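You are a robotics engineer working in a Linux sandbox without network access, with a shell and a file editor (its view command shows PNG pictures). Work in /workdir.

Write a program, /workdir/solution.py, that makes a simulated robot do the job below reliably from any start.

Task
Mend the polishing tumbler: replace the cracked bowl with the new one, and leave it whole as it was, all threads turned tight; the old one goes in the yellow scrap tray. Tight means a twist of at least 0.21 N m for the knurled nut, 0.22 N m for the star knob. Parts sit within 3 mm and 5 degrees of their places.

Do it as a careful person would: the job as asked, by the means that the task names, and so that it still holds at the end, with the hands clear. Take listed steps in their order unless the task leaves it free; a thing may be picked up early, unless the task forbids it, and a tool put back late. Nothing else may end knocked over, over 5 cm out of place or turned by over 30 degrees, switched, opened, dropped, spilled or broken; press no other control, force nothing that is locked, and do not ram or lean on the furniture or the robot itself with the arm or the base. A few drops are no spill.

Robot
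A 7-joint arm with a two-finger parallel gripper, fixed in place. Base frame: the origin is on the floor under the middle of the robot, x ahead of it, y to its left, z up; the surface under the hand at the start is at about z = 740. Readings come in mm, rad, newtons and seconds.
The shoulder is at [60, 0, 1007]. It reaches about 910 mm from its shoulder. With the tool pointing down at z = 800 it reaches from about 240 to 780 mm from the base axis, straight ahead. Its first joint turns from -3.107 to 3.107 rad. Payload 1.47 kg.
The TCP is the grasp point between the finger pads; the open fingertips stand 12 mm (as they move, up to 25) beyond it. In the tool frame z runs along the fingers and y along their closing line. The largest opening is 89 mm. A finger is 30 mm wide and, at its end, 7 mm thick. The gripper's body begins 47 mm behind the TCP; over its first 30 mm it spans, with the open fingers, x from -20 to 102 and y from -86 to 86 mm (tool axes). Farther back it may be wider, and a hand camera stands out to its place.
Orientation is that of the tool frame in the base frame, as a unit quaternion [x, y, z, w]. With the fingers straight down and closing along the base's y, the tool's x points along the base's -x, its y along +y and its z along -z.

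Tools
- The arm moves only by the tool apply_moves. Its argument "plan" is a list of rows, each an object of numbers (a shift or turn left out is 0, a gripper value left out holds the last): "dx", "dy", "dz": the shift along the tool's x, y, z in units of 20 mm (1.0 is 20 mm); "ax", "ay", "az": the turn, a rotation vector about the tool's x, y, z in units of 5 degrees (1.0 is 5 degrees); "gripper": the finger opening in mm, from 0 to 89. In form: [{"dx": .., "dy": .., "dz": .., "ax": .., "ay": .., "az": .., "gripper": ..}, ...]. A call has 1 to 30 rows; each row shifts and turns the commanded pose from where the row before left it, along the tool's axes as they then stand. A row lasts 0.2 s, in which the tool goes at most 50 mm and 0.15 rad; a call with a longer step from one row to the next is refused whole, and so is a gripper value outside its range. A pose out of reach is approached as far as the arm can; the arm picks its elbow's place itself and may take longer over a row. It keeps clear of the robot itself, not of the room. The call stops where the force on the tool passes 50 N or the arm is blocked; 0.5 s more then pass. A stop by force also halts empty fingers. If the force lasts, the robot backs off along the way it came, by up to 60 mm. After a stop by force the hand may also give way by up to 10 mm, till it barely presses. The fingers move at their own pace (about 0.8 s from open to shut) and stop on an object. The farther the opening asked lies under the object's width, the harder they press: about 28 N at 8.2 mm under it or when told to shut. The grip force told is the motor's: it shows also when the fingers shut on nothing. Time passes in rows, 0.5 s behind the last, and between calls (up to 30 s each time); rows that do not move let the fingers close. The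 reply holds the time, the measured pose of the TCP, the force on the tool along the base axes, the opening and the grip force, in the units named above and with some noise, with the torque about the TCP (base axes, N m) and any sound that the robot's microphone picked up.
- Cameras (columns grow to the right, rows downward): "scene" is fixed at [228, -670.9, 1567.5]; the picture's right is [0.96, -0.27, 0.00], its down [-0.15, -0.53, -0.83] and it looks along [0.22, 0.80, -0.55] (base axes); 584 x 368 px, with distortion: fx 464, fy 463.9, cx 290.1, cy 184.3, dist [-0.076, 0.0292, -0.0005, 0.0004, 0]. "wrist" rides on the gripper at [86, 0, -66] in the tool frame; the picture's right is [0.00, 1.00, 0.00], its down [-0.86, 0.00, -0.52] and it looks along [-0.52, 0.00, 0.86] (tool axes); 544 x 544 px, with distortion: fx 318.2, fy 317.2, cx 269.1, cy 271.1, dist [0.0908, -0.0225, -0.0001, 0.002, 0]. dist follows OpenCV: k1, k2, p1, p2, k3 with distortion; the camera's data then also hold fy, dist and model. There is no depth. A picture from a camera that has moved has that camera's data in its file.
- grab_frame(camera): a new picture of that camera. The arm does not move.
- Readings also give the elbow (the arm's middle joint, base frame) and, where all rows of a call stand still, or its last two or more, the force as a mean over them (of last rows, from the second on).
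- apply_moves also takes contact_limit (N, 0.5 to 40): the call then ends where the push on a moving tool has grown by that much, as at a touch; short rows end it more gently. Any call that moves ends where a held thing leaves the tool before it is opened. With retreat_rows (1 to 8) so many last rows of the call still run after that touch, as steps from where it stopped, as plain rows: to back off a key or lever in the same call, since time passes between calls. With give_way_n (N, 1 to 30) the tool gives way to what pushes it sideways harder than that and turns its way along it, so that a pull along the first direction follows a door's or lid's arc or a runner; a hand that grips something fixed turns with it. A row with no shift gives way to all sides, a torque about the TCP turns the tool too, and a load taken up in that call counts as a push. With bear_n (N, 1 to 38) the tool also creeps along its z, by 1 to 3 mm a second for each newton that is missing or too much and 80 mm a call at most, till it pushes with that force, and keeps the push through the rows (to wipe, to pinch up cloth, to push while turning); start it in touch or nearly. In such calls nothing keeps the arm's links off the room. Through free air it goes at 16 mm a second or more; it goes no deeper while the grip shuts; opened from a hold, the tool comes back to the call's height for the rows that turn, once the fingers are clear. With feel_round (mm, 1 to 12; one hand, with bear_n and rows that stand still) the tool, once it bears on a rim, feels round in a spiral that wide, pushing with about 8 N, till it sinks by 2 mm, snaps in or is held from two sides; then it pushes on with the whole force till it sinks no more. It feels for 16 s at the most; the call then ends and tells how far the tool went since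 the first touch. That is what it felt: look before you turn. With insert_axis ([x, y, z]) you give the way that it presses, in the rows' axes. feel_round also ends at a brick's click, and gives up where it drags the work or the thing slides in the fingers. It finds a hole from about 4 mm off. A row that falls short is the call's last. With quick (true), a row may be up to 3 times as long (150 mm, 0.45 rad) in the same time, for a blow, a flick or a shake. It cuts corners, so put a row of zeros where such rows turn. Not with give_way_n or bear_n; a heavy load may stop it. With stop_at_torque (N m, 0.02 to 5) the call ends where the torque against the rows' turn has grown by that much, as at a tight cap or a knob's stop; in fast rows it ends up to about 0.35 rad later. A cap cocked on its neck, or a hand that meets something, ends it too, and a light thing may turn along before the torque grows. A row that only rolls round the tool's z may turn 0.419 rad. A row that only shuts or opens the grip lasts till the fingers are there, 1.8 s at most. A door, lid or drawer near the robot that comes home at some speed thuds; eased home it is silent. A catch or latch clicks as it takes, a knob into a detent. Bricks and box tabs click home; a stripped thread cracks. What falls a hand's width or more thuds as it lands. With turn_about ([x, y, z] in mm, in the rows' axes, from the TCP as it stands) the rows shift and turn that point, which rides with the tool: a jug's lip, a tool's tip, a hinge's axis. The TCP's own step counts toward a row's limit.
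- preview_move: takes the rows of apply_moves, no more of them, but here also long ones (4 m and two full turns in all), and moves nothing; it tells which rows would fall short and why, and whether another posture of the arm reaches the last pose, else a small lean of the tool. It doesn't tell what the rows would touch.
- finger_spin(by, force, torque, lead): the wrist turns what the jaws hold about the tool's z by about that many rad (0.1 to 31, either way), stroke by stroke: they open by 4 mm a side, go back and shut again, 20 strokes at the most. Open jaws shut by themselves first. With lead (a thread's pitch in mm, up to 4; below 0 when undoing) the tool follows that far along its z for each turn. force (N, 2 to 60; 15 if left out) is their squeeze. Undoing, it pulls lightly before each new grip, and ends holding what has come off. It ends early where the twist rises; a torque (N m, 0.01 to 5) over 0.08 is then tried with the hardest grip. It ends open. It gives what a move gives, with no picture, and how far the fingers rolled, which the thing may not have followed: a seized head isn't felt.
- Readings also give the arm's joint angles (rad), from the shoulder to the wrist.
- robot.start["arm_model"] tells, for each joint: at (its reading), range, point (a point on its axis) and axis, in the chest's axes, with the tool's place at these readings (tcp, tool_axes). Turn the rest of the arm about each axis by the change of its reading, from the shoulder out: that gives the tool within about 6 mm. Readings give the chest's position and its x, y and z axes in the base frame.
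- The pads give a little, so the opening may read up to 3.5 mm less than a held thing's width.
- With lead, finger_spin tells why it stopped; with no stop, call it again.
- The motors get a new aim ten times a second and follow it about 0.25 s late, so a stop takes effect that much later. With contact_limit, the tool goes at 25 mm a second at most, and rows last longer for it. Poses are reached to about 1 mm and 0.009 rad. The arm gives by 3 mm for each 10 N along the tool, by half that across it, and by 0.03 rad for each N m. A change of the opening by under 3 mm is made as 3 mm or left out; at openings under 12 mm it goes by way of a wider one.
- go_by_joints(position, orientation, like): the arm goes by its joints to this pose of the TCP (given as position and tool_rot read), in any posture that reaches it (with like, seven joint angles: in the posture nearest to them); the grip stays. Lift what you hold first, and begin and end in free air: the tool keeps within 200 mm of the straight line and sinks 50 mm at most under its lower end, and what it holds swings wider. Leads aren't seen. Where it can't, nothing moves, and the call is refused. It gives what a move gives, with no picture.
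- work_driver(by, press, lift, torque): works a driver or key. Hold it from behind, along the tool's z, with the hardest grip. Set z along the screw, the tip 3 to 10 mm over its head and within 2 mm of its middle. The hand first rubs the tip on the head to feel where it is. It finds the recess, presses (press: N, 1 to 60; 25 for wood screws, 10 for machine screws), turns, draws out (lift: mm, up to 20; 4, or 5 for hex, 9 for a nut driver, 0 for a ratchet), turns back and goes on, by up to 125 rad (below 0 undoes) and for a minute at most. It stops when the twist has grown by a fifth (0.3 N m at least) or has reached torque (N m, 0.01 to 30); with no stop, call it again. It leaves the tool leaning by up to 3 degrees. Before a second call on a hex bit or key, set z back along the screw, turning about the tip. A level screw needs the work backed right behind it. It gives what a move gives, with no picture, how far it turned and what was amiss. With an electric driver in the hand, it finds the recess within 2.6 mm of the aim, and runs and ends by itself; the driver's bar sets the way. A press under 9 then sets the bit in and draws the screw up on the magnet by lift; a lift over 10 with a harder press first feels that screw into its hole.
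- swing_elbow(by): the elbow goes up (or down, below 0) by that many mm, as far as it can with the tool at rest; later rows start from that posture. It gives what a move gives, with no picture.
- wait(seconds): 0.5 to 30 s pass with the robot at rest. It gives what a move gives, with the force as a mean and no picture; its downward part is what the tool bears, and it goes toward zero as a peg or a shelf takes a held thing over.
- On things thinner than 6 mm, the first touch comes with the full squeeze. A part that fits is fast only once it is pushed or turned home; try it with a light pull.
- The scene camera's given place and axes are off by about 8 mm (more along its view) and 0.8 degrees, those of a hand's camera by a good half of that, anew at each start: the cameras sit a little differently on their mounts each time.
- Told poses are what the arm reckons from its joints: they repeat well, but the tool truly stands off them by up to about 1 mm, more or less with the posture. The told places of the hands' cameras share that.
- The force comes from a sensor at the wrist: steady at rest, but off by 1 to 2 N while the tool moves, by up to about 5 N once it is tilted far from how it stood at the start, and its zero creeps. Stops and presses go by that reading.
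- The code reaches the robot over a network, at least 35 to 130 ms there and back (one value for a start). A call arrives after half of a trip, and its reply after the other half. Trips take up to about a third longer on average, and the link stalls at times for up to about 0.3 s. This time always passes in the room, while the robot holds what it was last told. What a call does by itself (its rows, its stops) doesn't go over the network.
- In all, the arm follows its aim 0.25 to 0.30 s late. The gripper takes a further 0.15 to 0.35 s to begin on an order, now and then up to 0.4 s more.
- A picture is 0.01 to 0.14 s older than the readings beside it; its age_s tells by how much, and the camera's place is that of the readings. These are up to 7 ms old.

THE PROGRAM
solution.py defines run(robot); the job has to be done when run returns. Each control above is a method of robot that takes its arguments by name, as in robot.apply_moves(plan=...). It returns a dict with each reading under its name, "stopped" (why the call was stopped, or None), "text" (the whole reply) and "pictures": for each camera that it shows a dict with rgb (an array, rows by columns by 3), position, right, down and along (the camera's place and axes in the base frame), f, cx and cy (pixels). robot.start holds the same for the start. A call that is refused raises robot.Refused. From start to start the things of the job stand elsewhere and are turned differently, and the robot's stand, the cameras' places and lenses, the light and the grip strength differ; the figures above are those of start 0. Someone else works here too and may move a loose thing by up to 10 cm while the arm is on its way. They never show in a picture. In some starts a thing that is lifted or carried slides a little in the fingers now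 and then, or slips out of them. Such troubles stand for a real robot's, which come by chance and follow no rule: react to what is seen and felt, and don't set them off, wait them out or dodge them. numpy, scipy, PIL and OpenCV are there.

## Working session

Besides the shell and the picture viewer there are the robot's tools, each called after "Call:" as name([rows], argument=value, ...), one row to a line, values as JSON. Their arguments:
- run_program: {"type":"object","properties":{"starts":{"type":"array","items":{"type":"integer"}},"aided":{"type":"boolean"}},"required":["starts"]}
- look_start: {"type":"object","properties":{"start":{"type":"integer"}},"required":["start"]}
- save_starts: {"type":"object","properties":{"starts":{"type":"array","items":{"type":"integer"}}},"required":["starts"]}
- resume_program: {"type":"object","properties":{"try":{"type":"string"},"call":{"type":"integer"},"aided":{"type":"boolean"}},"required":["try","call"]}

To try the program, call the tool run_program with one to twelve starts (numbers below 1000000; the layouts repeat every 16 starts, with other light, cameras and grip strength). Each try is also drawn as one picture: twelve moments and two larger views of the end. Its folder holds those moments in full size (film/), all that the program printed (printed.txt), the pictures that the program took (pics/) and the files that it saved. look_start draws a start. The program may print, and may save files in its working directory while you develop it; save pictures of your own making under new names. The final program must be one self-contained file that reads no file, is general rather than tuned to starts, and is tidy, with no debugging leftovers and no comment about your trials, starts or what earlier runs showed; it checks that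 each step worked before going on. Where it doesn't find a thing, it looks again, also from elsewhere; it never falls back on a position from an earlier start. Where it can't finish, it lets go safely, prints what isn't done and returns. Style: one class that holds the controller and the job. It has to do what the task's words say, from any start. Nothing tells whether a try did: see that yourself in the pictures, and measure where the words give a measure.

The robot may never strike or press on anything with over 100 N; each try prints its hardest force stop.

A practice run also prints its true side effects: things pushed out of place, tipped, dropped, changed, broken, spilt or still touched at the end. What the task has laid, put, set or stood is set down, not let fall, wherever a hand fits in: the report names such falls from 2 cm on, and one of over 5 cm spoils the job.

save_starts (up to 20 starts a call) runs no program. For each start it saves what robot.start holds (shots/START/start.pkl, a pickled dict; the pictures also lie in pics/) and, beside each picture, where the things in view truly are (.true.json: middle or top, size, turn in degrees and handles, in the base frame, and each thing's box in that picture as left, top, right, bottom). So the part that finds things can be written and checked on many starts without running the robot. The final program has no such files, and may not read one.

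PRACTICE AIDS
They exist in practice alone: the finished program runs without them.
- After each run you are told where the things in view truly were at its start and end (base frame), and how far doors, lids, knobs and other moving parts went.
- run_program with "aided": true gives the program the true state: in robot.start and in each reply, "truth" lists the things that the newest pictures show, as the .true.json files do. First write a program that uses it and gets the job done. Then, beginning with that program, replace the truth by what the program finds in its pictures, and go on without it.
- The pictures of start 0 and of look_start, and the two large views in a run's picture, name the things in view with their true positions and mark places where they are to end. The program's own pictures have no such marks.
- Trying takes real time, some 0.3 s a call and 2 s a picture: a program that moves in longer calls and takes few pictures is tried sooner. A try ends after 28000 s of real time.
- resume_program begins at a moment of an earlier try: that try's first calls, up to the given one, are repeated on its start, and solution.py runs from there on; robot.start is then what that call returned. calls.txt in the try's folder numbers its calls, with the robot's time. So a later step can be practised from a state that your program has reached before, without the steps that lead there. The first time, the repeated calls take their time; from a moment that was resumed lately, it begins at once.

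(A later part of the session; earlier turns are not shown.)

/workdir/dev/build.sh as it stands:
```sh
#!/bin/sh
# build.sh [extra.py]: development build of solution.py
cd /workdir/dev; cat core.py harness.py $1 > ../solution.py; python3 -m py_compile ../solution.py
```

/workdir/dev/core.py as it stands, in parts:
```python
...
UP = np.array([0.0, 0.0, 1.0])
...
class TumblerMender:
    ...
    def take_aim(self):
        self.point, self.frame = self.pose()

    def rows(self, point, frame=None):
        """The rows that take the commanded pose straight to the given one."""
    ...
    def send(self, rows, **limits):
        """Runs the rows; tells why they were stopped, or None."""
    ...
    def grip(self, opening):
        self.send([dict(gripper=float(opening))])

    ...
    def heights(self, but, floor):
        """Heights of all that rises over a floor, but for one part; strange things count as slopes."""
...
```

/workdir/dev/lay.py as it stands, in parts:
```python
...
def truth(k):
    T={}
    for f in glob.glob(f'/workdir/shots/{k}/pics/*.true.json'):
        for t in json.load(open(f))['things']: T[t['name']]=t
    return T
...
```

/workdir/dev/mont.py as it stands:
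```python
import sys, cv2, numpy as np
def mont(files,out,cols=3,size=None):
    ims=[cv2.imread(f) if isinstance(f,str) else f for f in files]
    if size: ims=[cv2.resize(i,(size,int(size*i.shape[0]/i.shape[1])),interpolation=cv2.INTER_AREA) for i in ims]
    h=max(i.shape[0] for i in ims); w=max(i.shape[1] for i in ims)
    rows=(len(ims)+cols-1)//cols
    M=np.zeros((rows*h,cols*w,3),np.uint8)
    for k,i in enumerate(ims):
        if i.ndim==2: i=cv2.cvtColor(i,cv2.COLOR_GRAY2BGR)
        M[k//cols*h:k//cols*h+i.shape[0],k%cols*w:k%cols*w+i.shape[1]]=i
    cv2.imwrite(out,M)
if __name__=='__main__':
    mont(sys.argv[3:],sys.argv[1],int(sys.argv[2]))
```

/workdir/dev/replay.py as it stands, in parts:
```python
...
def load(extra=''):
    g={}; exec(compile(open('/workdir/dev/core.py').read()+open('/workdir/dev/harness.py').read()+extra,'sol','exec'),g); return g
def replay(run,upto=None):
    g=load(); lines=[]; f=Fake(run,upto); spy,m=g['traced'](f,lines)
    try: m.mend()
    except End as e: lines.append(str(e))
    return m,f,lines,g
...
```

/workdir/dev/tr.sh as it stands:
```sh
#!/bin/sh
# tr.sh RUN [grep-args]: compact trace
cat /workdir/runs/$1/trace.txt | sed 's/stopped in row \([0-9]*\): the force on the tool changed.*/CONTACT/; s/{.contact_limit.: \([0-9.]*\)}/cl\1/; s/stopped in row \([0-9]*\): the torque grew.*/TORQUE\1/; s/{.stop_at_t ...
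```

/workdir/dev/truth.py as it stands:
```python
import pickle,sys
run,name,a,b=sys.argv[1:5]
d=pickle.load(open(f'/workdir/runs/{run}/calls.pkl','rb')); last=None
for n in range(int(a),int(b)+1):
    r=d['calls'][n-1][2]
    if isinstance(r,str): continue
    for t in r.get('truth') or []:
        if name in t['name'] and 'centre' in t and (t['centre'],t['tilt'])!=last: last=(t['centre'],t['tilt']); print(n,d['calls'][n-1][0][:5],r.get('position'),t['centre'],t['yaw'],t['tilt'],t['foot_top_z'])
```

```bash
cd /workdir/dev; ./tr.sh 020_start43 170 | sed -n 339,385p; python3 truth.py 020_start43 cushion 206 330; python3 - <<'EOF'
import pickle
d=pickle.load(open('/workdir/runs/020_start43/calls.pkl','rb'))
for n in (204,205,206,207):
    print(d['calls'][n-1][1]); print(d['calls'][n-1][2]['text'])
print([t for t in d['calls'][205][2]['truth'] if 'cush' in t['name']])
EOF
cat pic.py
```

```text
  #210 pic
 spot (view,steel,[338.11,312.01,753.0],30) -> {foot=[337.88,312.9,753.0] score=0.64} 
  #211 apply1  t446.3 p[337.8,313.3,849.1] F[0.3,0.9,-0.1] Tz0.02 g41.2 j7 0.052  
  #212 go_by0  t447.1 p[337.9,313.2,849.1] F[0.3,0.8,0.1] Tz0.02 g41.2 j7 0.052  
  #213 apply2 cl4.0 t450.6 p[337.6,312.6,778.4] F[0.7,0.7,-0.2] Tz0.0 g41.2 j7 0.188  
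  #214 apply1  t451.8 p[337.6,312.8,778.6] F[0.7,0.9,0.0] Tz0.01 g28.8 j7 0.188  
  #215 apply1  t452.6 p[337.9,312.5,793.5] F[0.8,0.6,-0.3] Tz-0.01 g28.3 j7 0.147  
  #216 apply13  t455.9 p[360.3,514.3,1011.8] F[0.4,0.9,0.0] Tz0.0 g28.3 j7 0.3  
  #217 pic
 spot (view,new,[360.11,513.95,825.0],120) -> {foot=[360.51,515.45,825.0] score=0.56} 
 follow_stud (view) -> None axis [360.69,514.16]
 spot (view,steel,[360.3,514.3,986.04],10) -> {foot=[360.16,514.38,986.04] score=0.91} 
 weigh_up (steel,view) -> None offset [-0.0,0.16,-25.6]
  #218 apply1  t456.8 p[360.7,514.8,980.4] F[0.4,0.9,-0.1] Tz0.0 g28.3 j7 0.311  
  #219 go_by0  t457.6 p[360.5,514.1,979.3] F[0.4,0.7,-0.4] Tz0.01 g28.3 j7 0.311  
  #220 apply2 cl5.0 t461.6 p[360.6,514.3,905.8] F[0.7,0.7,1.6] Tz0.0 g27.9 j7 0.346 CONTACT
 feel (900.60,5.00) -> True err [-0.23,0.22,0.0]
 slide (900.60,7.00,7) -> True 
  #221 apply1  t463.2 p[360.6,514.2,905.7] F[0.6,0.4,-0.1] Tz0.0 g41.2 j7 0.346  
  #222 apply3  t464.4 p[360.3,514.1,996.0] F[0.3,0.8,-0.3] Tz0.0 g41.2 j7 0.288  
== transfer (nut,put_on)
  #223 apply1  t465.7 p[360.2,514.2,996.4] F[0.4,1.0,0.0] Tz-0.01 g38.4 j7 0.288  
 choose (nut,[306.0,666.0,740.0],(([0.0,0.0,-26.5],0.00),([4.17,0.0,-28. -> {score=21.94 foot=[306.0,666.0,740.0] point=[306.0,666.0,766.5] roll=-0.60 tilt=0.00 offset=[0
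  #224 apply12  t469.2 p[306.0,666.5,846.0] F[0.2,0.9,0.1] Tz0.0 g38.4 j7 -0.387  
  #225 pic
 spot (view,nut,[306.0,666.0,740.0],30) -> {foot=[306.15,667.09,740.0] score=0.91} 
  #226 apply1  t470.2 p[306.6,667.3,837.0] F[1.1,0.6,0.3] Tz0.0 g38.4 j7 -0.386  
  #227 go_by0  t471.0 p[306.2,667.4,836.6] F[0.4,0.7,0.1] Tz0.0 g38.4 j7 -0.386  
  #228 apply2 cl4.0 t474.6 p[306.4,667.1,767.1] F[0.8,0.7,0.1] Tz-0.01 g38.4 j7 -0.361  
  #229 apply1  t475.9 p[306.2,666.9,766.6] F[0.6,0.7,0.1] Tz0.0 g27.3 j7 -0.361  
  #230 apply1  t476.7 p[305.9,667.1,780.4] F[0.6,0.9,-0.7] Tz0.0 g27.3 j7 -0.365  
  #231 apply19  t481.1 p[360.2,514.7,1012.9] F[0.4,0.6,-0.1] Tz0.0 g27.3 j7 -1.812  
  #232 pic
 spot (view,new,[360.69,514.16,825.0],120) -> {foot=[360.95,515.16,825.0] score=0.67} 
 follow_stud (view) -> None axis [361.76,514.67]
 spot (view,nut,[360.2,514.7,986.24],10) -> {foot=[361.42,515.31,986.24] score=0.85} 
 weigh_up (nut,view) -> None offset [-1.27,-0.48,-26.5]
  #233 apply1  t482.1 p[360.7,513.7,980.5] F[0.4,0.7,-1.0] Tz0.0 g27.3 j7 -1.789  
  #234 go_by0  t482.9 p[360.7,513.8,980.7] F[0.4,0.7,-1.0] Tz0.0 g27.3 j7 -1.791  
  #235 apply2 cl5.0 t486.4 p[360.7,513.9,918.0] F[0.6,0.7,0.4] Tz-0.02 g27.3 j7 -1.754 CONTACT
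 feel (913.00,5.00) -> True err [0.16,-0.16,0.0]
 slide (913.00,7.00,7) -> True 
  #236 apply1  t487.5 p[360.6,513.9,918.0] F[0.2,0.7,-0.2] Tz-0.01 g39.3 j7 -1.754  
  #237 apply5  t489.7 p[361.6,514.1,917.0] F[0.9,-2.6,1.6] Tz0.02 g27.3 j7 -1.756  
  #238 apply11 tq0.1 t492.9 p[361.0,514.3,916.2] F[-1.4,-2.1,0.5] Tz0.03 g27.3 j7 2.342  
  #239 apply15  t497.6 p[361.2,513.9,916.7] F[0.2,0.4,2.1] Tz0.02 g27.5 j7 -1.756  
  #240 apply11 tq0.1 t500.5 p[361.2,513.8,915.7] F[0.0,1.5,0.2] Tz0.03 g27.5 j7 2.334  
206 apply [355.6, 512.6, 905.8] [354.0, 510.0, 876.0] 151.0 2 [871.0, 880.0]
220 apply [360.6, 514.3, 905.8] [354.0, 510.0, 877.0] 151.0 0 [873.0, 881.0]
221 apply [360.6, 514.2, 905.7] [353.0, 509.0, 877.0] 151.0 0 [873.0, 881.0]
232 grab_ None [352.0, 509.0, 877.0] 151.0 0 [873.0, 881.0]
239 apply [361.2, 513.9, 916.7] [352.0, 508.0, 877.0] 151.0 0 [873.0, 881.0]
240 apply [361.2, 513.8, 915.7] [351.0, 508.0, 877.0] 151.0 1 [873.0, 881.0]
241 apply [360.8, 514.0, 916.1] [351.0, 508.0, 877.0] 151.0 0 [873.0, 881.0]
244 apply [361.1, 513.9, 914.1] [351.0, 508.0, 877.0] 151.0 1 [873.0, 881.0]
245 apply [361.2, 514.0, 914.5] [350.0, 508.0, 877.0] 151.0 1 [873.0, 881.0]
246 apply [361.2, 514.2, 913.4] [350.0, 508.0, 877.0] 151.0 0 [873.0, 881.0]
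247 apply [361.2, 513.8, 913.8] [350.0, 507.0, 877.0] 151.0 0 [873.0, 881.0]
248 apply [361.3, 514.2, 912.9] [350.0, 507.0, 877.0] 151.0 1 [873.0, 881.0]
249 apply [361.8, 513.9, 913.4] [349.0, 507.0, 877.0] 151.0 0 [873.0, 881.0]
251 finge [361.8, 514.3, 912.2] [349.0, 507.0, 876.0] 151.0 0 [872.0, 881.0]
252 apply [361.6, 513.9, 912.7] [349.0, 507.0, 876.0] 151.0 1 [872.0, 881.0]
254 finge [360.8, 514.0, 911.1] [348.0, 506.0, 876.0] 151.0 0 [872.0, 880.0]
255 apply [361.4, 514.0, 913.0] [348.0, 506.0, 876.0] 151.0 1 [872.0, 880.0]
256 apply [361.0, 514.0, 911.6] [348.0, 506.0, 875.0] 151.0 1 [871.0, 879.0]
257 apply [361.0, 513.9, 912.3] [347.0, 506.0, 875.0] 151.0 1 [871.0, 880.0]
258 apply [362.1, 513.4, 910.5] [347.0, 506.0, 875.0] 151.0 0 [871.0, 879.0]
259 finge [361.7, 513.5, 910.1] [348.0, 506.0, 875.0] 151.0 0 [871.0, 879.0]
{'position': [np.float64(360.52159574093474), np.float64(512.5410914567891), np.float64(980.6632776531739)], 'like': [0.298, 0.677, 1.089, 1.41, -0.599, 1.41, 0.349], 'orientation': [np.float64(0.8676989004498413), np.float64(0.49709015093656433), np.float64(0.0), np.float64(0.0)]}
time_s: 435.1
position: [360.0, 512.9, 981.0]
tool_rot: [0.868, 0.496, -0.001, 0.0]
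ft_force: [0.3, 0.8, -0.2]
ft_torque: [-0.14, 0.06, 0.01]
finger_gap: 34.0
grip_force: 14.7
joint angles: [0.298, 0.677, 1.089, 1.41, -0.597, 1.41, 0.349]
elbow: [240.1, 104.0, 1220.0]
chest position: [-0.0, 0.0, 1007.1]
chest axes: [[1.0, 0.0, 0.0], [0.0, 1.0, 0.0], [0.0, 0.0, 1.0]]
{'plan': [{'dx': 0.0, 'dy': 0.0, 'dz': 2.0125, 'ax': 0.0, 'ay': 0.0, 'az': 0.0}, {'dx': 0.0, 'dy': 0.0, 'dz': 2.0125, 'ax': 0.0, 'ay': 0.0, 'az': 0.0}], 'contact_limit': 5.0}
time_s: 438.9
position: [360.3, 512.8, 899.7]
tool_rot: [0.868, 0.497, 0.0, 0.001]
ft_force: [0.4, 0.5, -0.4]
ft_torque: [-0.08, 0.07, 0.01]
finger_gap: 35.9
grip_force: 16.9
joint angles: [0.293, 0.735, 1.021, 1.559, -0.654, 1.225, 0.389]
elbow: [255.0, 105.0, 1206.0]
joints allow a turn about the tool's z of: [2.967, -3.665]
chest position: [-0.0, 0.0, 1007.1]
chest axes: [[1.0, 0.0, 0.0], [0.0, 1.0, 0.0], [0.0, 0.0, 1.0]]
{'plan': [{'gripper': 47.7}]}
time_s: 440.1
position: [355.6, 512.6, 905.8]
tool_rot: [0.867, 0.498, -0.006, 0.0]
ft_force: [0.3, 0.1, -0.4]
mean force: [-0.58, -0.38, -0.04]
ft_torque: [-0.05, 0.06, 0.02]
finger_gap: 47.7
grip_force: 0.5
joint angles: [0.291, 0.728, 1.03, 1.555, -0.639, 1.241, 0.384]
elbow: [253.2, 105.0, 1207.9]
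joints allow a turn about the tool's z of: [2.967, -3.665]
chest position: [0.1, 0.0, 1007.1]
chest axes: [[1.0, 0.0, -0.0001], [0.0, 1.0, 0.0], [0.0001, 0.0, 1.0]]
stops so far: 1, the hardest at 268 N
stopped in row 1: the force on the tool passed its limit at 268 N (the readings are from after the stop); the commanded pose is now the measured one
{'plan': [{'dx': -0.01567323979304427, 'dy': -0.009002622164862799, 'dz': -1.5059461622256107, 'ax': 0.0, 'ay': 0.0, 'az': 0.0}, {'dx': -0.01567323979304427, 'dy': -0.009002622164862799, 'dz': -1.5059461622256107, 'ax': 0.0, 'ay': 0.0, 'az': 0.0}, {'dx': -0.01567323979304427, 'dy': -0.009002622164862799, 'dz': -1.5059461622256107, 'ax': 0.0, 'ay': 0.0, 'az': 0.0}]}
time_s: 441.2
position: [355.7, 511.6, 997.7]
tool_rot: [0.867, 0.499, -0.005, -0.001]
ft_force: [0.4, 0.4, -0.5]
ft_torque: [-0.08, 0.06, 0.0]
finger_gap: 46.0
grip_force: 0.1
joint angles: [0.321, 0.644, 1.061, 1.379, -0.548, 1.44, 0.321]
elbow: [232.0, 105.1, 1226.0]
joints allow a turn about the tool's z of: [2.967, -3.665]
chest position: [-0.0, 0.0, 1007.1]
chest axes: [[1.0, 0.0, 0.0], [0.0, 1.0, 0.0], [0.0, 0.0, 1.0]]
stops so far: 1, the hardest at 268 N
[{'name': 'rubber cushion', 'centre': [354.0, 510.0, 876.0], 'size': [36.0, 36.0, 8.0], 'yaw': 151.0, 'tilt': 2, 'foot_top_z': [871.0, 880.0]}]
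"""pic.py OUT COLS SCALE run:call[:x0,y0,x1,y1] ..."""
import sys; sys.path.insert(0,'/workdir/dev')
from replay import *
from mont import mont
ims=[]
for a in sys.argv[4:]:
    p=a.split(':'); f=Fake(p[0]); im=cv2.imread(f.file[int(p[1])-1])
    if len(p)>2: x0,y0,x1,y1=map(int,p[2].split(',')); im=im[y0:y1,x0:x1]
    s=float(sys.argv[3]); ims.append(cv2.resize(im,None,fx=s,fy=s,interpolation=cv2.INTER_CUBIC if s>1 else cv2.INTER_AREA))
mont(ims,sys.argv[1],int(sys.argv[2]))
```

```bash
cd /workdir/dev; python3 pic.py /tmp/a.png 3 1.5 020_start43:202:130,260,420,544 020_start43:217:130,260,420,544 020_start43:232:130,260,420,544; ls ../runs/020_start43 ../runs/020_start43/film
```

```text
../runs/020_start43:
calls.pkl
calls.txt
film
film.png
pics
printed.txt
solution.py
trace.txt

../runs/020_start43/film:
00_0s.png
01_26s.png
02_73s.png
03_102s.png
04_133s.png
05_168s.png
06_243s.png
07_307s.png
08_385s.png
09_481s.png
10_667s.png
11_761s.png
```

View /tmp/a.png

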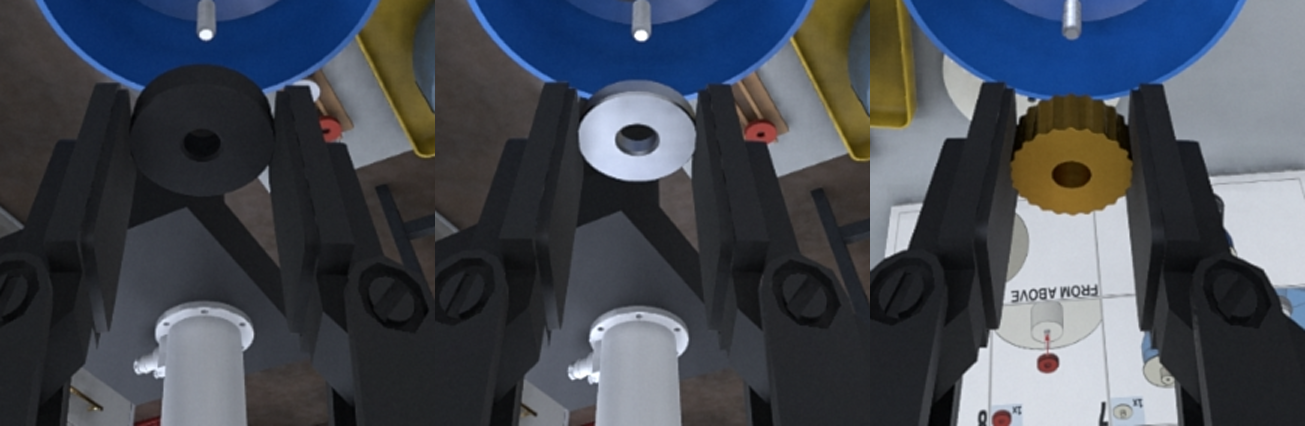

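```bash
cd /workdir/dev; cat > x_a.py <<'EOF'

def job(m):
    r=m.robot
    def show(tag):
        t=r.truth.get('rubber cushion')
        print(tag,m.reading['position'],m.reading['ft_force'],m.reading['finger_gap'],m.reading['stopped'],t and t['centre'])
    show('start')
    m.grip(47.7); show('open')
EOF
./build.sh x_a.py; cat replay.py; cat /tmp/t.py; ./tr.sh 020_start39 200 | tail -22
```

```text
import pickle, cv2, sys, glob, numpy as np
class End(BaseException): pass
class Fake:
    class Refused(Exception): pass
    def __init__(s,run,upto=None):
        s.dir=glob.glob(f'/workdir/runs/{run}')[0]; d=pickle.load(open(s.dir+'/calls.pkl','rb')); s.start=d['start']; s.calls=d['calls']; s.n=0; s.upto=upto
        s.pics=sorted(f for f in glob.glob(s.dir+'/pics/*_wrist.png') if not f.endswith('/000_wrist.png')); s.pics.sort(key=lambda f:int(f.split('/')[-1].split('_')[0]))
        idx=[i for i,c in enumerate(s.calls) if c[0]=='grab_frame' and c[1]['camera']=='wrist']; s.file=dict(zip(idx,s.pics[-len(idx):]))
    def reply(s,i):
        r=s.calls[i][2]
        if isinstance(r,str): raise s.Refused(r)
        if i in s.file: r=dict(r); r['pictures']={'wrist':dict(r['pictures']['wrist'],rgb=cv2.imread(s.file[i])[...,::-1])}
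        return r
    def __getattr__(s,name):
        def call(**kw):
            if s.n>=len(s.calls) or s.calls[s.n][0]!=name or (s.upto and s.n>=s.upto): raise End(f'at {s.n}: {name}')
            s.n+=1; return s.reply(s.n-1)
        return call
def load(extra=''):
    g={}; exec(compile(open('/workdir/dev/core.py').read()+open('/workdir/dev/harness.py').read()+extra,'sol','exec'),g); return g
def replay(run,upto=None):
    g=load(); lines=[]; f=Fake(run,upto); spy,m=g['traced'](f,lines)
    try: m.mend()
    except End as e: lines.append(str(e))
    return m,f,lines,g
def view(m,f,n):
    """the view of call number n (1-based)"""
    class R:
        def grab_frame(s,camera): return f.reply(n-1)
    old=m.robot; m.robot=R(); v=m.look(); m.robot=old; return v
import sys,io,contextlib; sys.path.insert(0,'/workdir/dev')
from replay import *
for run in sorted(glob.glob('/workdir/runs/014_start*')+glob.glob('/workdir/runs/013_start[2569]')):
    run=run.split('/')[-1]
    with contextlib.redirect_stdout(io.StringIO()): m,f,lines,g=replay(run,48)
    if m.bare is None: print(run,'no map',lines[-1]); continue
    lid=m.parts['lid']; lid.booked=m.choose_berth(lid,m.grasps(lid,g['LID_TILTS'])).foot
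    out=[]
    for k in g['STACK']:
        p=m.parts[k]; b=m.choose_berth(p,m.grasps(p,g['LID_TILTS'] if k=='lid' else [0.0])); p.at=b.foot; p.on_stud=False; p.booked=None; out.append(f'{k}{b.score:.0f}')
    o=m.parts['old']; o.on_stud=False; o.at=np.append(m.tray.centre,744); b=m.choose(o,o.at,m.grasps(o,[0.0])[:1]); out.append(f'old{b.score:.0f}')
    o=m.parts['new']; b=m.choose(o,o.at,m.grasps(o,np.radians((0, 10, 20, 28, 35, 42)))); out.append(f'new{b.score:.0f}/{b.tilt:.2f}')
    for k in ('new','cushion','steel'): m.parts[k].on_stud=True
    for k in ('nut','knob'):
      p=m.parts[k]
      try: b=m.choose_berth(p,m.grasps(p,[0.0]),g['TOPPLE_TILTS']); out.append(f'| {k} {b.foot[:2]} {b.roll:.1f} {b.score:.0f}')
      except RuntimeError as e: out.append(f'| {k} NONE')
      for k in ('nut','lid','fibre'): m.parts[k].on_stud=True
    print(run,*out)
  #15 pic
  #16 apply5  t24.1 p[415.7,423.5,1004.6] F[-0.1,0.1,-0.1] Tz-0.01 g88.8 j7 0.691  
  #17 pic
  #18 apply9  t26.8 p[389.5,392.9,991.1] F[-0.2,0.0,0.0] Tz0.0 g88.8 j7 1.463  
  #19 pic
  #20 apply8  t29.2 p[415.9,423.4,1005.9] F[-0.1,-0.4,0.7] Tz0.0 g88.8 j7 2.126  
  #21 pic
  #22 apply2  t31.7 p[417.7,420.5,996.3] F[-0.3,-0.2,0.2] Tz0.0 g20.8 j7 2.122  
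  #23 apply1 cl3.0 t33.5 p[417.9,420.8,976.2] F[0.0,-0.3,0.6] Tz0.01 g20.4 j7 2.107 CONTACT
 feel (963.94) -> True err [-0.18,0.38,0.0]
  #24 apply1  t34.3 p[417.5,420.4,1000.2] F[-0.4,0.1,-0.4] Tz0.0 g20.4 j7 2.114  
 touch_top (knob,[418.08,420.42,931.0]) -> 0.56 
 calibrate () -> None axis [418.08,420.42] mount [1.32,2.45,-0.07,0.16,0.16,0.91] datum 0.56
 find_box ((view,view,view),{'size': (200,200),'z': 762.0,'tint': (0.17,-0.9 -> {centre=[497.0,195.0] along=[0.0,1.0] size=(200,200) error=3.00} 
 find_box ((view,view,view),{'size': (140,44),'z': 746.0,'tint': (0.27,-0.3) -> {centre=[336.0,209.0] along=[0.0,1.0] size=(140,44) error=1.00} 
 spot (view,new,[368.59,623.88,740.0],40) -> {foot=[368.98,619.52,740.0] score=0.71} 
 spot (view,new,[368.59,623.88,740.0],40) -> {foot=[371.06,622.19,740.0] score=0.73} 
 spot (view,new,[368.59,623.88,740.0],40) -> None 
 choose (lid,arr,(([0.0,0.0,-38.0],0.00),([2.16,0.0,-39.25],0.09),([4.06, -> None 
  #25 apply1  t36.6 p[417.5,420.4,1001.1] F[0.1,0.2,0.0] Tz0.0 g34.8 j7 2.114  
  #26 apply2 cl8.0 t39.0 p[417.8,420.4,1047.7] F[0.0,0.1,-0.1] Tz0.0 g34.8 j7 2.121  
 feel (1046.00,8.00) -> False err [0.3,0.0,1.14]
```

Call:
resume_program(try="020_start43", call=205, aided=true)

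```text
start 43: the program ran to its end; ended at 440 s after 1 calls; force stops 1, the hardest at 268 N; side effects: none; picture: runs/021_start43/film.png
truly, at the start (base frame, mm): tumbler base middle [361.0, 514.0, 843.0], turned -52.0 degrees; new bowl middle [481.0, 738.0, 775.0], turned -75.0 degrees; tumbler lid middle [361.0, 514.0, 907.0], turned -52.0 degrees; red fibre washer middle [361.0, 514.0, 928.0], turned -52.0 degrees; star knob middle [361.0, 514.0, 941.0], turned -52.0 degrees; cracked bowl middle [361.0, 514.0, 860.0], turned -52.0 degrees; yellow scrap tray top [498.0, 295.0, 744.0], turned 90.0 degrees
truly, at the end (base frame, mm): tumbler base middle [361.0, 514.0, 843.0], turned -53.0 degrees; new bowl middle [361.0, 514.0, 860.0], turned 32.0 degrees; rubber cushion middle [354.0, 510.0, 876.0], turned 151.0 degrees; thick steel washer middle [339.0, 313.0, 755.0], turned -28.0 degrees; tumbler lid middle [541.0, 498.0, 758.0], turned -65.0 degrees; red fibre washer middle [338.0, 263.0, 756.0], turned -68.0 degrees; knurled nut middle [307.0, 667.0, 748.0], turned -29.0 degrees; star knob middle [642.0, 329.0, 750.0], turned -134.0 degrees; cracked bowl middle [498.0, 296.0, 779.0], turned 5.0 degrees; ribbed washer rest middle [338.0, 310.0, 746.0], turned -90.0 degrees; yellow scrap tray middle [498.0, 295.0, 752.0], turned -90.0 degrees; tumbler leaflet middle [771.0, 589.0, 873.0], turned -76.0 degrees
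start [360.5, 512.8, 899.9] [0.4, 0.5, -0.4] 35.9 None None
open [355.5, 512.7, 905.7] [0.3, 0.1, -0.4] 47.7 stopped in row 1: the force on the tool passed its limit at 268 N (the readings are from after the stop); the commanded pose is now the measured one None
t 440.1 calls 1
```

```bash
cd /workdir/dev; cat > x_a.py <<'EOF'

def job(m):
    r=m.robot
    def show(tag):
        t=r.truth.get('rubber cushion')
        print(tag,m.reading['position'],m.reading['ft_force'],m.reading['ft_torque'],m.reading['finger_gap'],m.reading['grip_force'],(m.reading['stopped'] or '')[:80],t and (t['centre'],t['foot_top_z']))
    show('start')
    for g in (33,36,39,42,45,48,51):
        m.grip(g); show(f'open {g}')
EOF
./build.sh x_a.py
```

```text
(no output)
```

Call:
resume_program(try="020_start43", call=205, aided=true)

```text
start 43: the program ran to its end; ended at 448 s after 7 calls; force stops 0; side effects: none; picture: runs/022_start43/film.png
truly, at the start (base frame, mm): tumbler base middle [361.0, 514.0, 843.0], turned -52.0 degrees; new bowl middle [481.0, 738.0, 775.0], turned -75.0 degrees; tumbler lid middle [361.0, 514.0, 907.0], turned -52.0 degrees; red fibre washer middle [361.0, 514.0, 928.0], turned -52.0 degrees; star knob middle [361.0, 514.0, 941.0], turned -52.0 degrees; cracked bowl middle [361.0, 514.0, 860.0], turned -52.0 degrees; yellow scrap tray top [498.0, 295.0, 744.0], turned 90.0 degrees
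truly, at the end (base frame, mm): tumbler base middle [361.0, 514.0, 843.0], turned -52.0 degrees; new bowl middle [361.0, 514.0, 860.0], turned -54.0 degrees; rubber cushion middle [361.0, 513.0, 875.0], turned 145.0 degrees; thick steel washer middle [339.0, 313.0, 755.0], turned -28.0 degrees; tumbler lid middle [541.0, 498.0, 758.0], turned -65.0 degrees; red fibre washer middle [338.0, 263.0, 756.0], turned -68.0 degrees; knurled nut middle [307.0, 667.0, 748.0], turned -29.0 degrees; star knob middle [642.0, 329.0, 750.0], turned -134.0 degrees; cracked bowl middle [498.0, 296.0, 779.0], turned 5.0 degrees; ribbed washer rest middle [338.0, 310.0, 746.0], turned -90.0 degrees; yellow scrap tray middle [498.0, 295.0, 752.0], turned -90.0 degrees; tumbler leaflet middle [771.0, 589.0, 873.0], turned -76.0 degrees
start [360.5, 512.8, 899.9] [0.4, 0.5, -0.4] [-0.08, 0.07, 0.01] 35.9 17.2  ([361.0, 513.0, 877.0], [873.0, 882.0])
open 33 [360.4, 512.8, 900.0] [0.5, 0.4, -0.5] [-0.07, 0.08, 0.0] 35.9 9.4  ([361.0, 513.0, 878.0], [873.0, 882.0])
open 36 [360.4, 512.8, 900.0] [0.5, 0.4, -0.4] [-0.07, 0.09, 0.01] 35.9 0.1  ([361.0, 513.0, 875.0], [871.0, 879.0])
open 39 [360.4, 512.8, 900.0] [0.5, 0.4, -0.3] [-0.07, 0.07, 0.01] 38.9 0.0  ([361.0, 513.0, 875.0], [871.0, 879.0])
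open 42 [360.4, 512.8, 900.0] [0.4, 0.5, -0.4] [-0.08, 0.07, 0.0] 42.0 0.1  ([361.0, 513.0, 875.0], [871.0, 879.0])
open 45 [360.4, 512.8, 900.0] [0.6, 0.5, -0.4] [-0.08, 0.09, 0.01] 44.7 0.0  ([361.0, 513.0, 875.0], [871.0, 879.0])
open 48 [360.4, 512.8, 900.0] [0.4, 0.6, -0.4] [-0.09, 0.07, 0.01] 48.1 0.1  ([361.0, 513.0, 875.0], [871.0, 879.0])
open 51 [360.4, 512.8, 900.0] [0.5, 0.6, -0.4] [-0.09, 0.08, 0.0] 50.8 0.0  ([361.0, 513.0, 875.0], [871.0, 879.0])
t 448.1 calls 7
```

```bash
cd /workdir/dev; cat > x_a.py <<'EOF'

def job(m):
    r=m.robot
    def show(tag):
        t=r.truth.get('rubber cushion'); b=r.truth.get('new bowl')
        print(tag,m.reading['position'],m.reading['ft_force'],m.reading['finger_gap'],m.reading['grip_force'],(m.reading['stopped'] or '')[:80],t and (t['centre'],t['foot_top_z']), b and b['yaw'])
    m.reading=r.wait(seconds=1.0); show('start')
    m.grip(47.7); show('open')
    m.take_aim(); base=m.point.copy()
    rng=np.random.default_rng(0)
    for k in range(14):
        if m.reading['stopped']: break
        m.send(m.rows(base-1.5*UP)); m.grip(30)
        d=np.append(rng.normal(0,.8,2),0)
        m.send(m.rows(base+d+1*UP)); show('held')
        m.grip(47.7); show('open')
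EOF
./build.sh x_a.py
```

```text
(no output)
```

Call:
resume_program(try="020_start43", call=205, aided=true)

```text
start 43: the program ran to its end; ended at 510 s after 58 calls; force stops 0; side effects: none; picture: runs/023_start43/film.png
truly, at the start (base frame, mm): tumbler base middle [361.0, 514.0, 843.0], turned -52.0 degrees; new bowl middle [481.0, 738.0, 775.0], turned -75.0 degrees; tumbler lid middle [361.0, 514.0, 907.0], turned -52.0 degrees; red fibre washer middle [361.0, 514.0, 928.0], turned -52.0 degrees; star knob middle [361.0, 514.0, 941.0], turned -52.0 degrees; cracked bowl middle [361.0, 514.0, 860.0], turned -52.0 degrees; yellow scrap tray top [498.0, 295.0, 744.0], turned 90.0 degrees
truly, at the end (base frame, mm): tumbler base middle [361.0, 514.0, 843.0], turned -52.0 degrees; new bowl middle [361.0, 514.0, 860.0], turned -54.0 degrees; rubber cushion middle [361.0, 513.0, 875.0], turned 135.0 degrees; thick steel washer middle [339.0, 313.0, 755.0], turned -28.0 degrees; tumbler lid middle [541.0, 498.0, 758.0], turned -65.0 degrees; red fibre washer middle [338.0, 263.0, 756.0], turned -68.0 degrees; knurled nut middle [307.0, 667.0, 748.0], turned -29.0 degrees; star knob middle [642.0, 329.0, 750.0], turned -134.0 degrees; cracked bowl middle [498.0, 296.0, 779.0], turned 5.0 degrees; ribbed washer rest middle [338.0, 310.0, 746.0], turned -90.0 degrees; yellow scrap tray middle [498.0, 295.0, 752.0], turned -90.0 degrees; tumbler leaflet middle [771.0, 589.0, 873.0], turned -76.0 degrees
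] [0.5, 1.0, -0.1] 48.1 0.1  ([361.0, 513.0, 875.0], [871.0, 879.0]) -54.0
held [360.3, 512.9, 901.0] [0.5, 0.7, -0.4] 35.7 17.1  ([361.0, 513.0, 877.0], [873.0, 881.0]) -54.0
open [360.3, 512.9, 901.0] [0.5, 0.9, -0.4] 48.1 0.1  ([361.0, 513.0, 875.0], [871.0, 879.0]) -54.0
held [360.9, 513.3, 901.0] [0.0, 0.1, -0.4] 35.7 16.6  ([361.0, 514.0, 877.0], [873.0, 881.0]) -54.0
open [361.0, 513.3, 901.1] [0.5, 0.4, 0.0] 48.1 0.0  ([361.0, 514.0, 875.0], [871.0, 879.0]) -54.0
held [359.8, 511.8, 901.5] [0.9, 2.2, -0.2] 35.7 16.5  ([360.0, 513.0, 877.0], [873.0, 881.0]) -54.0
open [359.7, 511.8, 901.5] [0.7, 0.7, -0.1] 48.1 0.1  ([360.0, 513.0, 875.0], [871.0, 879.0]) -54.0
held [360.1, 513.0, 900.6] [2.0, 3.2, -1.6] 35.7 16.6  ([360.0, 513.0, 877.0], [872.0, 881.0]) -54.0
open [359.4, 512.7, 901.8] [0.8, 0.6, 0.0] 47.7 0.1  ([360.0, 513.0, 875.0], [871.0, 879.0]) -54.0
held [360.0, 513.1, 900.0] [3.7, 3.3, -2.6] 35.7 16.2  ([360.0, 513.0, 876.0], [872.0, 880.0]) -54.0
open [360.0, 513.2, 900.0] [0.6, 0.5, 0.1] 47.7 0.3  ([360.0, 513.0, 875.0], [871.0, 879.0]) -54.0
held [360.1, 513.0, 899.8] [2.9, 3.6, -2.8] 35.7 16.5  ([360.0, 513.0, 876.0], [872.0, 880.0]) -54.0
open [360.1, 513.0, 899.8] [1.0, 0.6, -0.1] 47.7 0.0  ([360.0, 513.0, 875.0], [871.0, 879.0]) -54.0
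held [360.1, 513.1, 901.3] [0.9, 0.4, -0.3] 35.7 16.6  ([360.0, 513.0, 877.0], [873.0, 881.0]) -54.0
open [360.1, 513.1, 901.3] [0.8, 0.3, -0.1] 47.7 0.1  ([360.0, 513.0, 875.0], [871.0, 879.0]) -54.0
held [360.9, 513.6, 901.1] [0.5, 0.6, 0.0] 35.7 16.4  ([361.0, 514.0, 877.0], [873.0, 881.0]) -54.0
open [360.9, 513.7, 901.0] [0.5, 0.6, 0.0] 47.7 0.0  ([361.0, 514.0, 875.0], [871.0, 879.0]) -54.0
held [360.3, 513.5, 900.9] [-0.2, -2.3, 0.0] 35.3 16.3  ([361.0, 514.0, 877.0], [872.0, 881.0]) -54.0
open [360.4, 513.8, 901.1] [0.1, 0.5, 0.1] 47.7 0.1  ([361.0, 514.0, 875.0], [871.0, 879.0]) -54.0
held [360.8, 512.3, 900.2] [0.1, 2.0, -1.2] 35.3 16.3  ([361.0, 513.0, 876.0], [872.0, 880.0]) -54.0
open [360.9, 512.3, 900.4] [0.4, 1.2, -0.2] 47.7 0.0  ([361.0, 513.0, 875.0], [871.0, 879.0]) -54.0
held [360.6, 512.5, 900.1] [-1.6, 1.8, -1.6] 35.3 17.0  ([361.0, 513.0, 876.0], [872.0, 880.0]) -54.0
open [362.2, 512.1, 901.3] [0.8, 0.7, 0.1] 47.2 0.0  ([361.0, 513.0, 875.0], [871.0, 879.0]) -54.0
held [360.3, 512.1, 899.7] [-0.1, 3.4, -2.0] 34.9 16.3  ([361.0, 513.0, 875.0], [871.0, 879.0]) -54.0
open [360.3, 511.8, 900.8] [0.4, 0.8, -0.1] 47.2 0.0  ([361.0, 513.0, 875.0], [871.0, 879.0]) -54.0
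t 509.8 calls 58
```

```bash
cd /workdir/dev; for s in 013_start3 014_start16 014_start20; do echo "=========== $s"; ./tr.sh $s 170 | grep -n -B4  'slipped' | head -6; done; ls ../runs | cut -c1-3 | uniq -c | tr '\n' ' '; python3 - <<'EOF'
import sys,io,contextlib; sys.path.insert(0,'/workdir/dev')
from replay import *
ims=[]
for run in ['020_start39','014_start23','020_start36','020_start34']:
    with contextlib.redirect_stdout(io.StringIO()): m,f,lines,g=replay(run,25)
    top=m.heights(None,740.)
    im=np.zeros(top.shape+(3,),np.uint8); im[m.bare]=(200,200,200); im[m.outside]=(90,40,40); im[~m.bare&~m.outside]=(40,40,120); im[m.bare&(top>740)]=(0,160,0)
    im=im[330+40:330+300,330-70:330+330][::-1,::-1]
    ims.append(cv2.resize(im,None,fx=1.7,fy=1.7,interpolation=cv2.INTER_NEAREST))
cv2.imwrite('/tmp/a.png',np.vstack([np.hstack(ims[:2]),np.hstack(ims[2:])]))
EOF
```

```text
=========== 013_start3
191-  #125 apply3 cl4.0 t320.4 p[367.9,366.3,900.9] F[-0.1,-0.6,0.2] Tz0.01 g47.7 j7 0.037  
192- feel (900.00,4.00) -> False err [-0.22,1.3,0.35]
193-  #126 apply1  t321.9 p[368.2,365.6,901.7] F[1.3,-5.3,7.6] Tz0.05 g34.1 j7 0.037  
194-  #127 apply3 cl8.0 t322.4 p[368.2,366.5,904.1] F[0.8,-1.4,2.5] Tz0.01 g28.8 j7 0.037 stopped in row 1: the held thing left the tool; the commande 
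195:!! take_off: LookupError('the rubber cushion slipped from the fingers')
=========== 014_start16
377-  #249 apply1 cl4.0 t551.8 p[365.1,426.8,778.3] F[0.3,-0.2,-0.2] Tz0.01 g59.5 j7 0.168  
378-  #250 apply1  t553.5 p[365.0,426.8,778.4] F[0.6,0.1,-0.2] Tz0.02 g42.2 j7 0.168  
379-  #251 apply1  t554.3 p[366.0,427.2,792.9] F[0.0,0.2,-0.7] Tz0.01 g42.2 j7 0.155  
380-  #252 apply12  t555.6 p[365.3,427.3,916.5] F[-0.1,0.2,-0.4] Tz0.01 g25.5 j7 0.077 stopped in row 4: the held thing left the tool; the commande 
381:!! put_on: LookupError('the lid slipped from the fingers')
=========== 014_start20
177- feel (904.60,4.00) -> False err [0.14,0.18,-0.05]
178-  #116 apply1  t277.2 p[489.2,318.1,905.2] F[0.6,-0.5,0.6] Tz0.0 g28.1 j7 -0.077  
179-  #117 apply1  t278.0 p[489.2,318.1,905.2] F[0.4,-0.1,0.5] Tz0.0 g28.1 j7 -0.077  
180-  #118 apply2 cl5.0 t279.6 p[489.4,317.5,921.9] F[0.7,-2.1,-0.5] Tz-0.04 g7.2 j7 -0.068 CONTACT
181:!! take_off: LookupError('the steel washer slipped from the fingers')
--
      1 002       1 003       1 004       1 005       1 006       1 007       1 008       1 009       1 010      12 011       6 012      12 013      12 014       1 015       1 016       1 017       2 018       2 019      12 020       1 021       1 022       1 023 
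```

View /tmp/a.png

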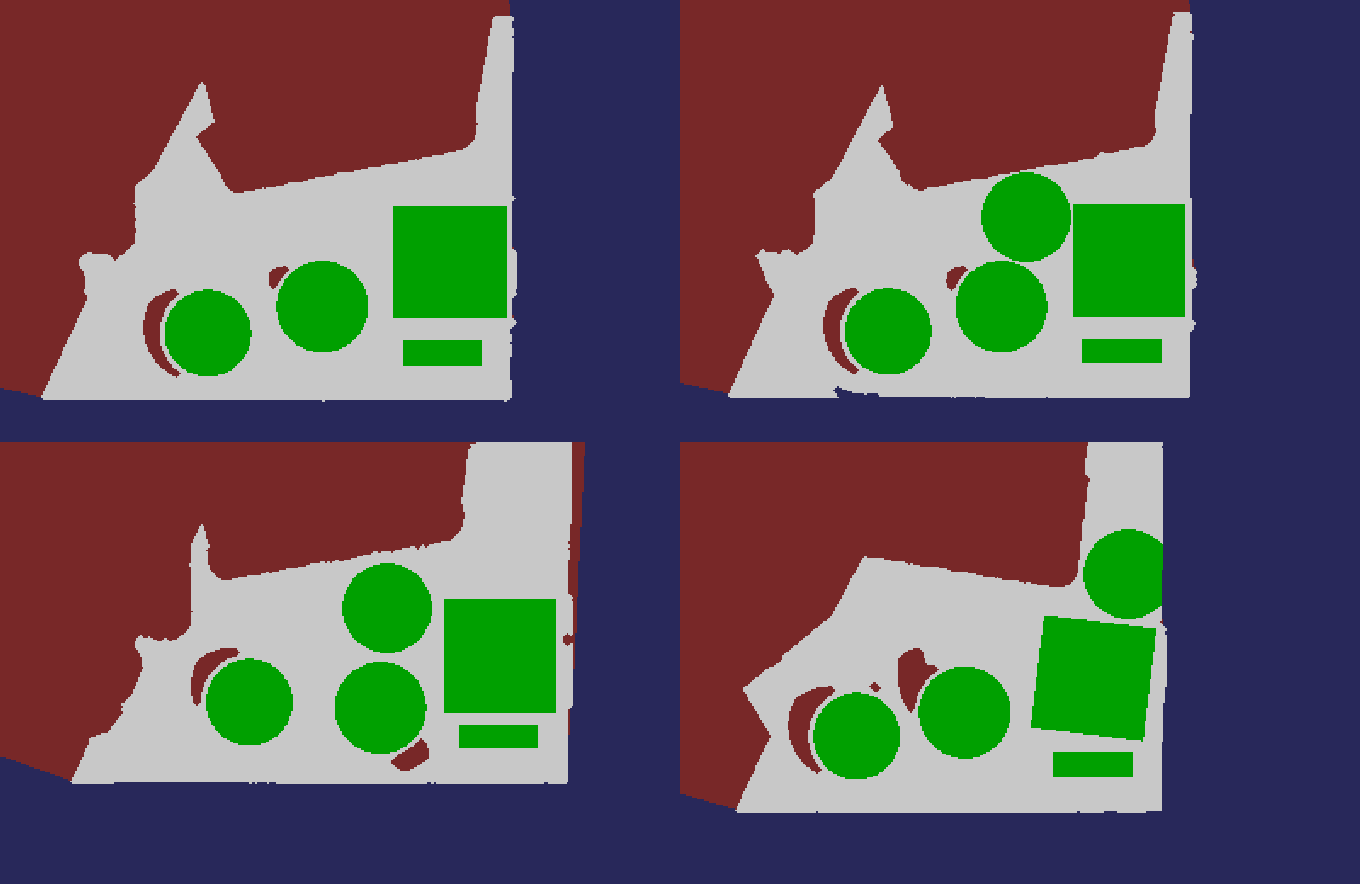

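```bash
cd /workdir/dev; python3 pic.py /tmp/a.png 3 0.85 020_start43:145 020_start43:165 020_start35:164 2>&1 | tail -1; grep -n ' pic' ../runs/020_start43/trace.txt | tr '\n' ' '; python3 - <<'EOF'
import cv2,numpy as np
a=cv2.imread('/workdir/runs/020_start43/film/08_385s.png'); b=cv2.imread('/workdir/runs/020_start43/film/09_481s.png'); print(a.shape)
cv2.imwrite('/tmp/b.png',np.hstack([a,b]))
EOF
```

```text
KeyError: 144
5:  #5 pic 7:  #7 pic 9:  #9 pic 18:  #11 pic 20:  #13 pic 22:  #15 pic 24:  #17 pic 26:  #19 pic 28:  #21 pic 44:  #27 pic 70:  #46 pic 84:  #54 pic 98:  #62 pic 113:  #70 pic 127:  #80 pic 134:  #83 pic 148:  #91 pic 161:  #99 pic 186:  #117 pic 200:  #125 pic 214:  #133 pic 228:  #141 pic 242:  #149 pic 257:  #158 pic 271:  #166 pic 283:  #174 pic 290:  #177 pic 298:  #184 pic 315:  #195 pic 323:  #202 pic 339:  #210 pic 347:  #217 pic 363:  #225 pic 371:  #232 pic 415:  #266 pic 423:  #273 pic 439:  #283 pic 447:  #290 pic 463:  #298 pic 472:  #306 pic (400, 640, 3)
```

View /tmp/b.png

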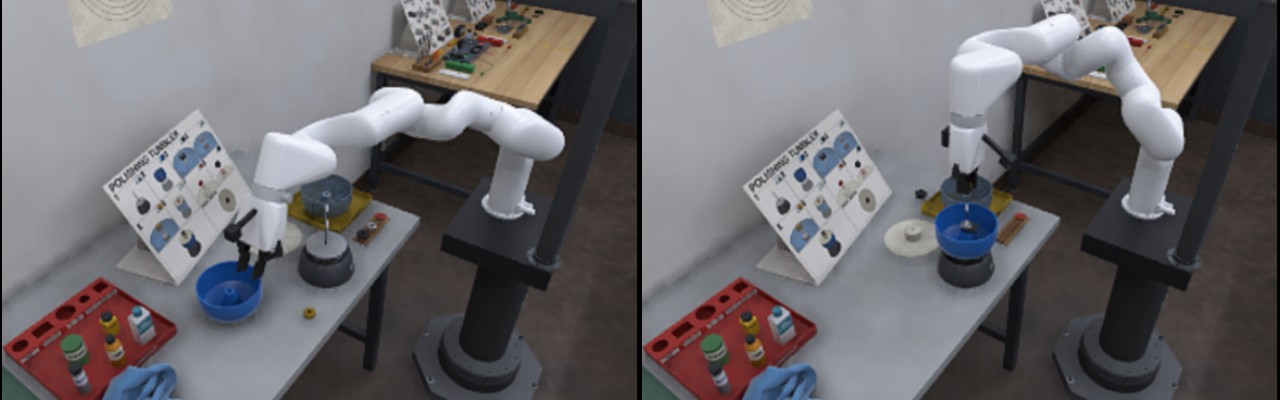

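```bash
cd /workdir/dev; python3 pic.py /tmp/a.png 3 0.85 020_start43:166 020_start43:177 020_start43:184 020_start43:149 020_start43:158 020_start43:141 2>&1 | tail -1
```

```text
(no output)
```

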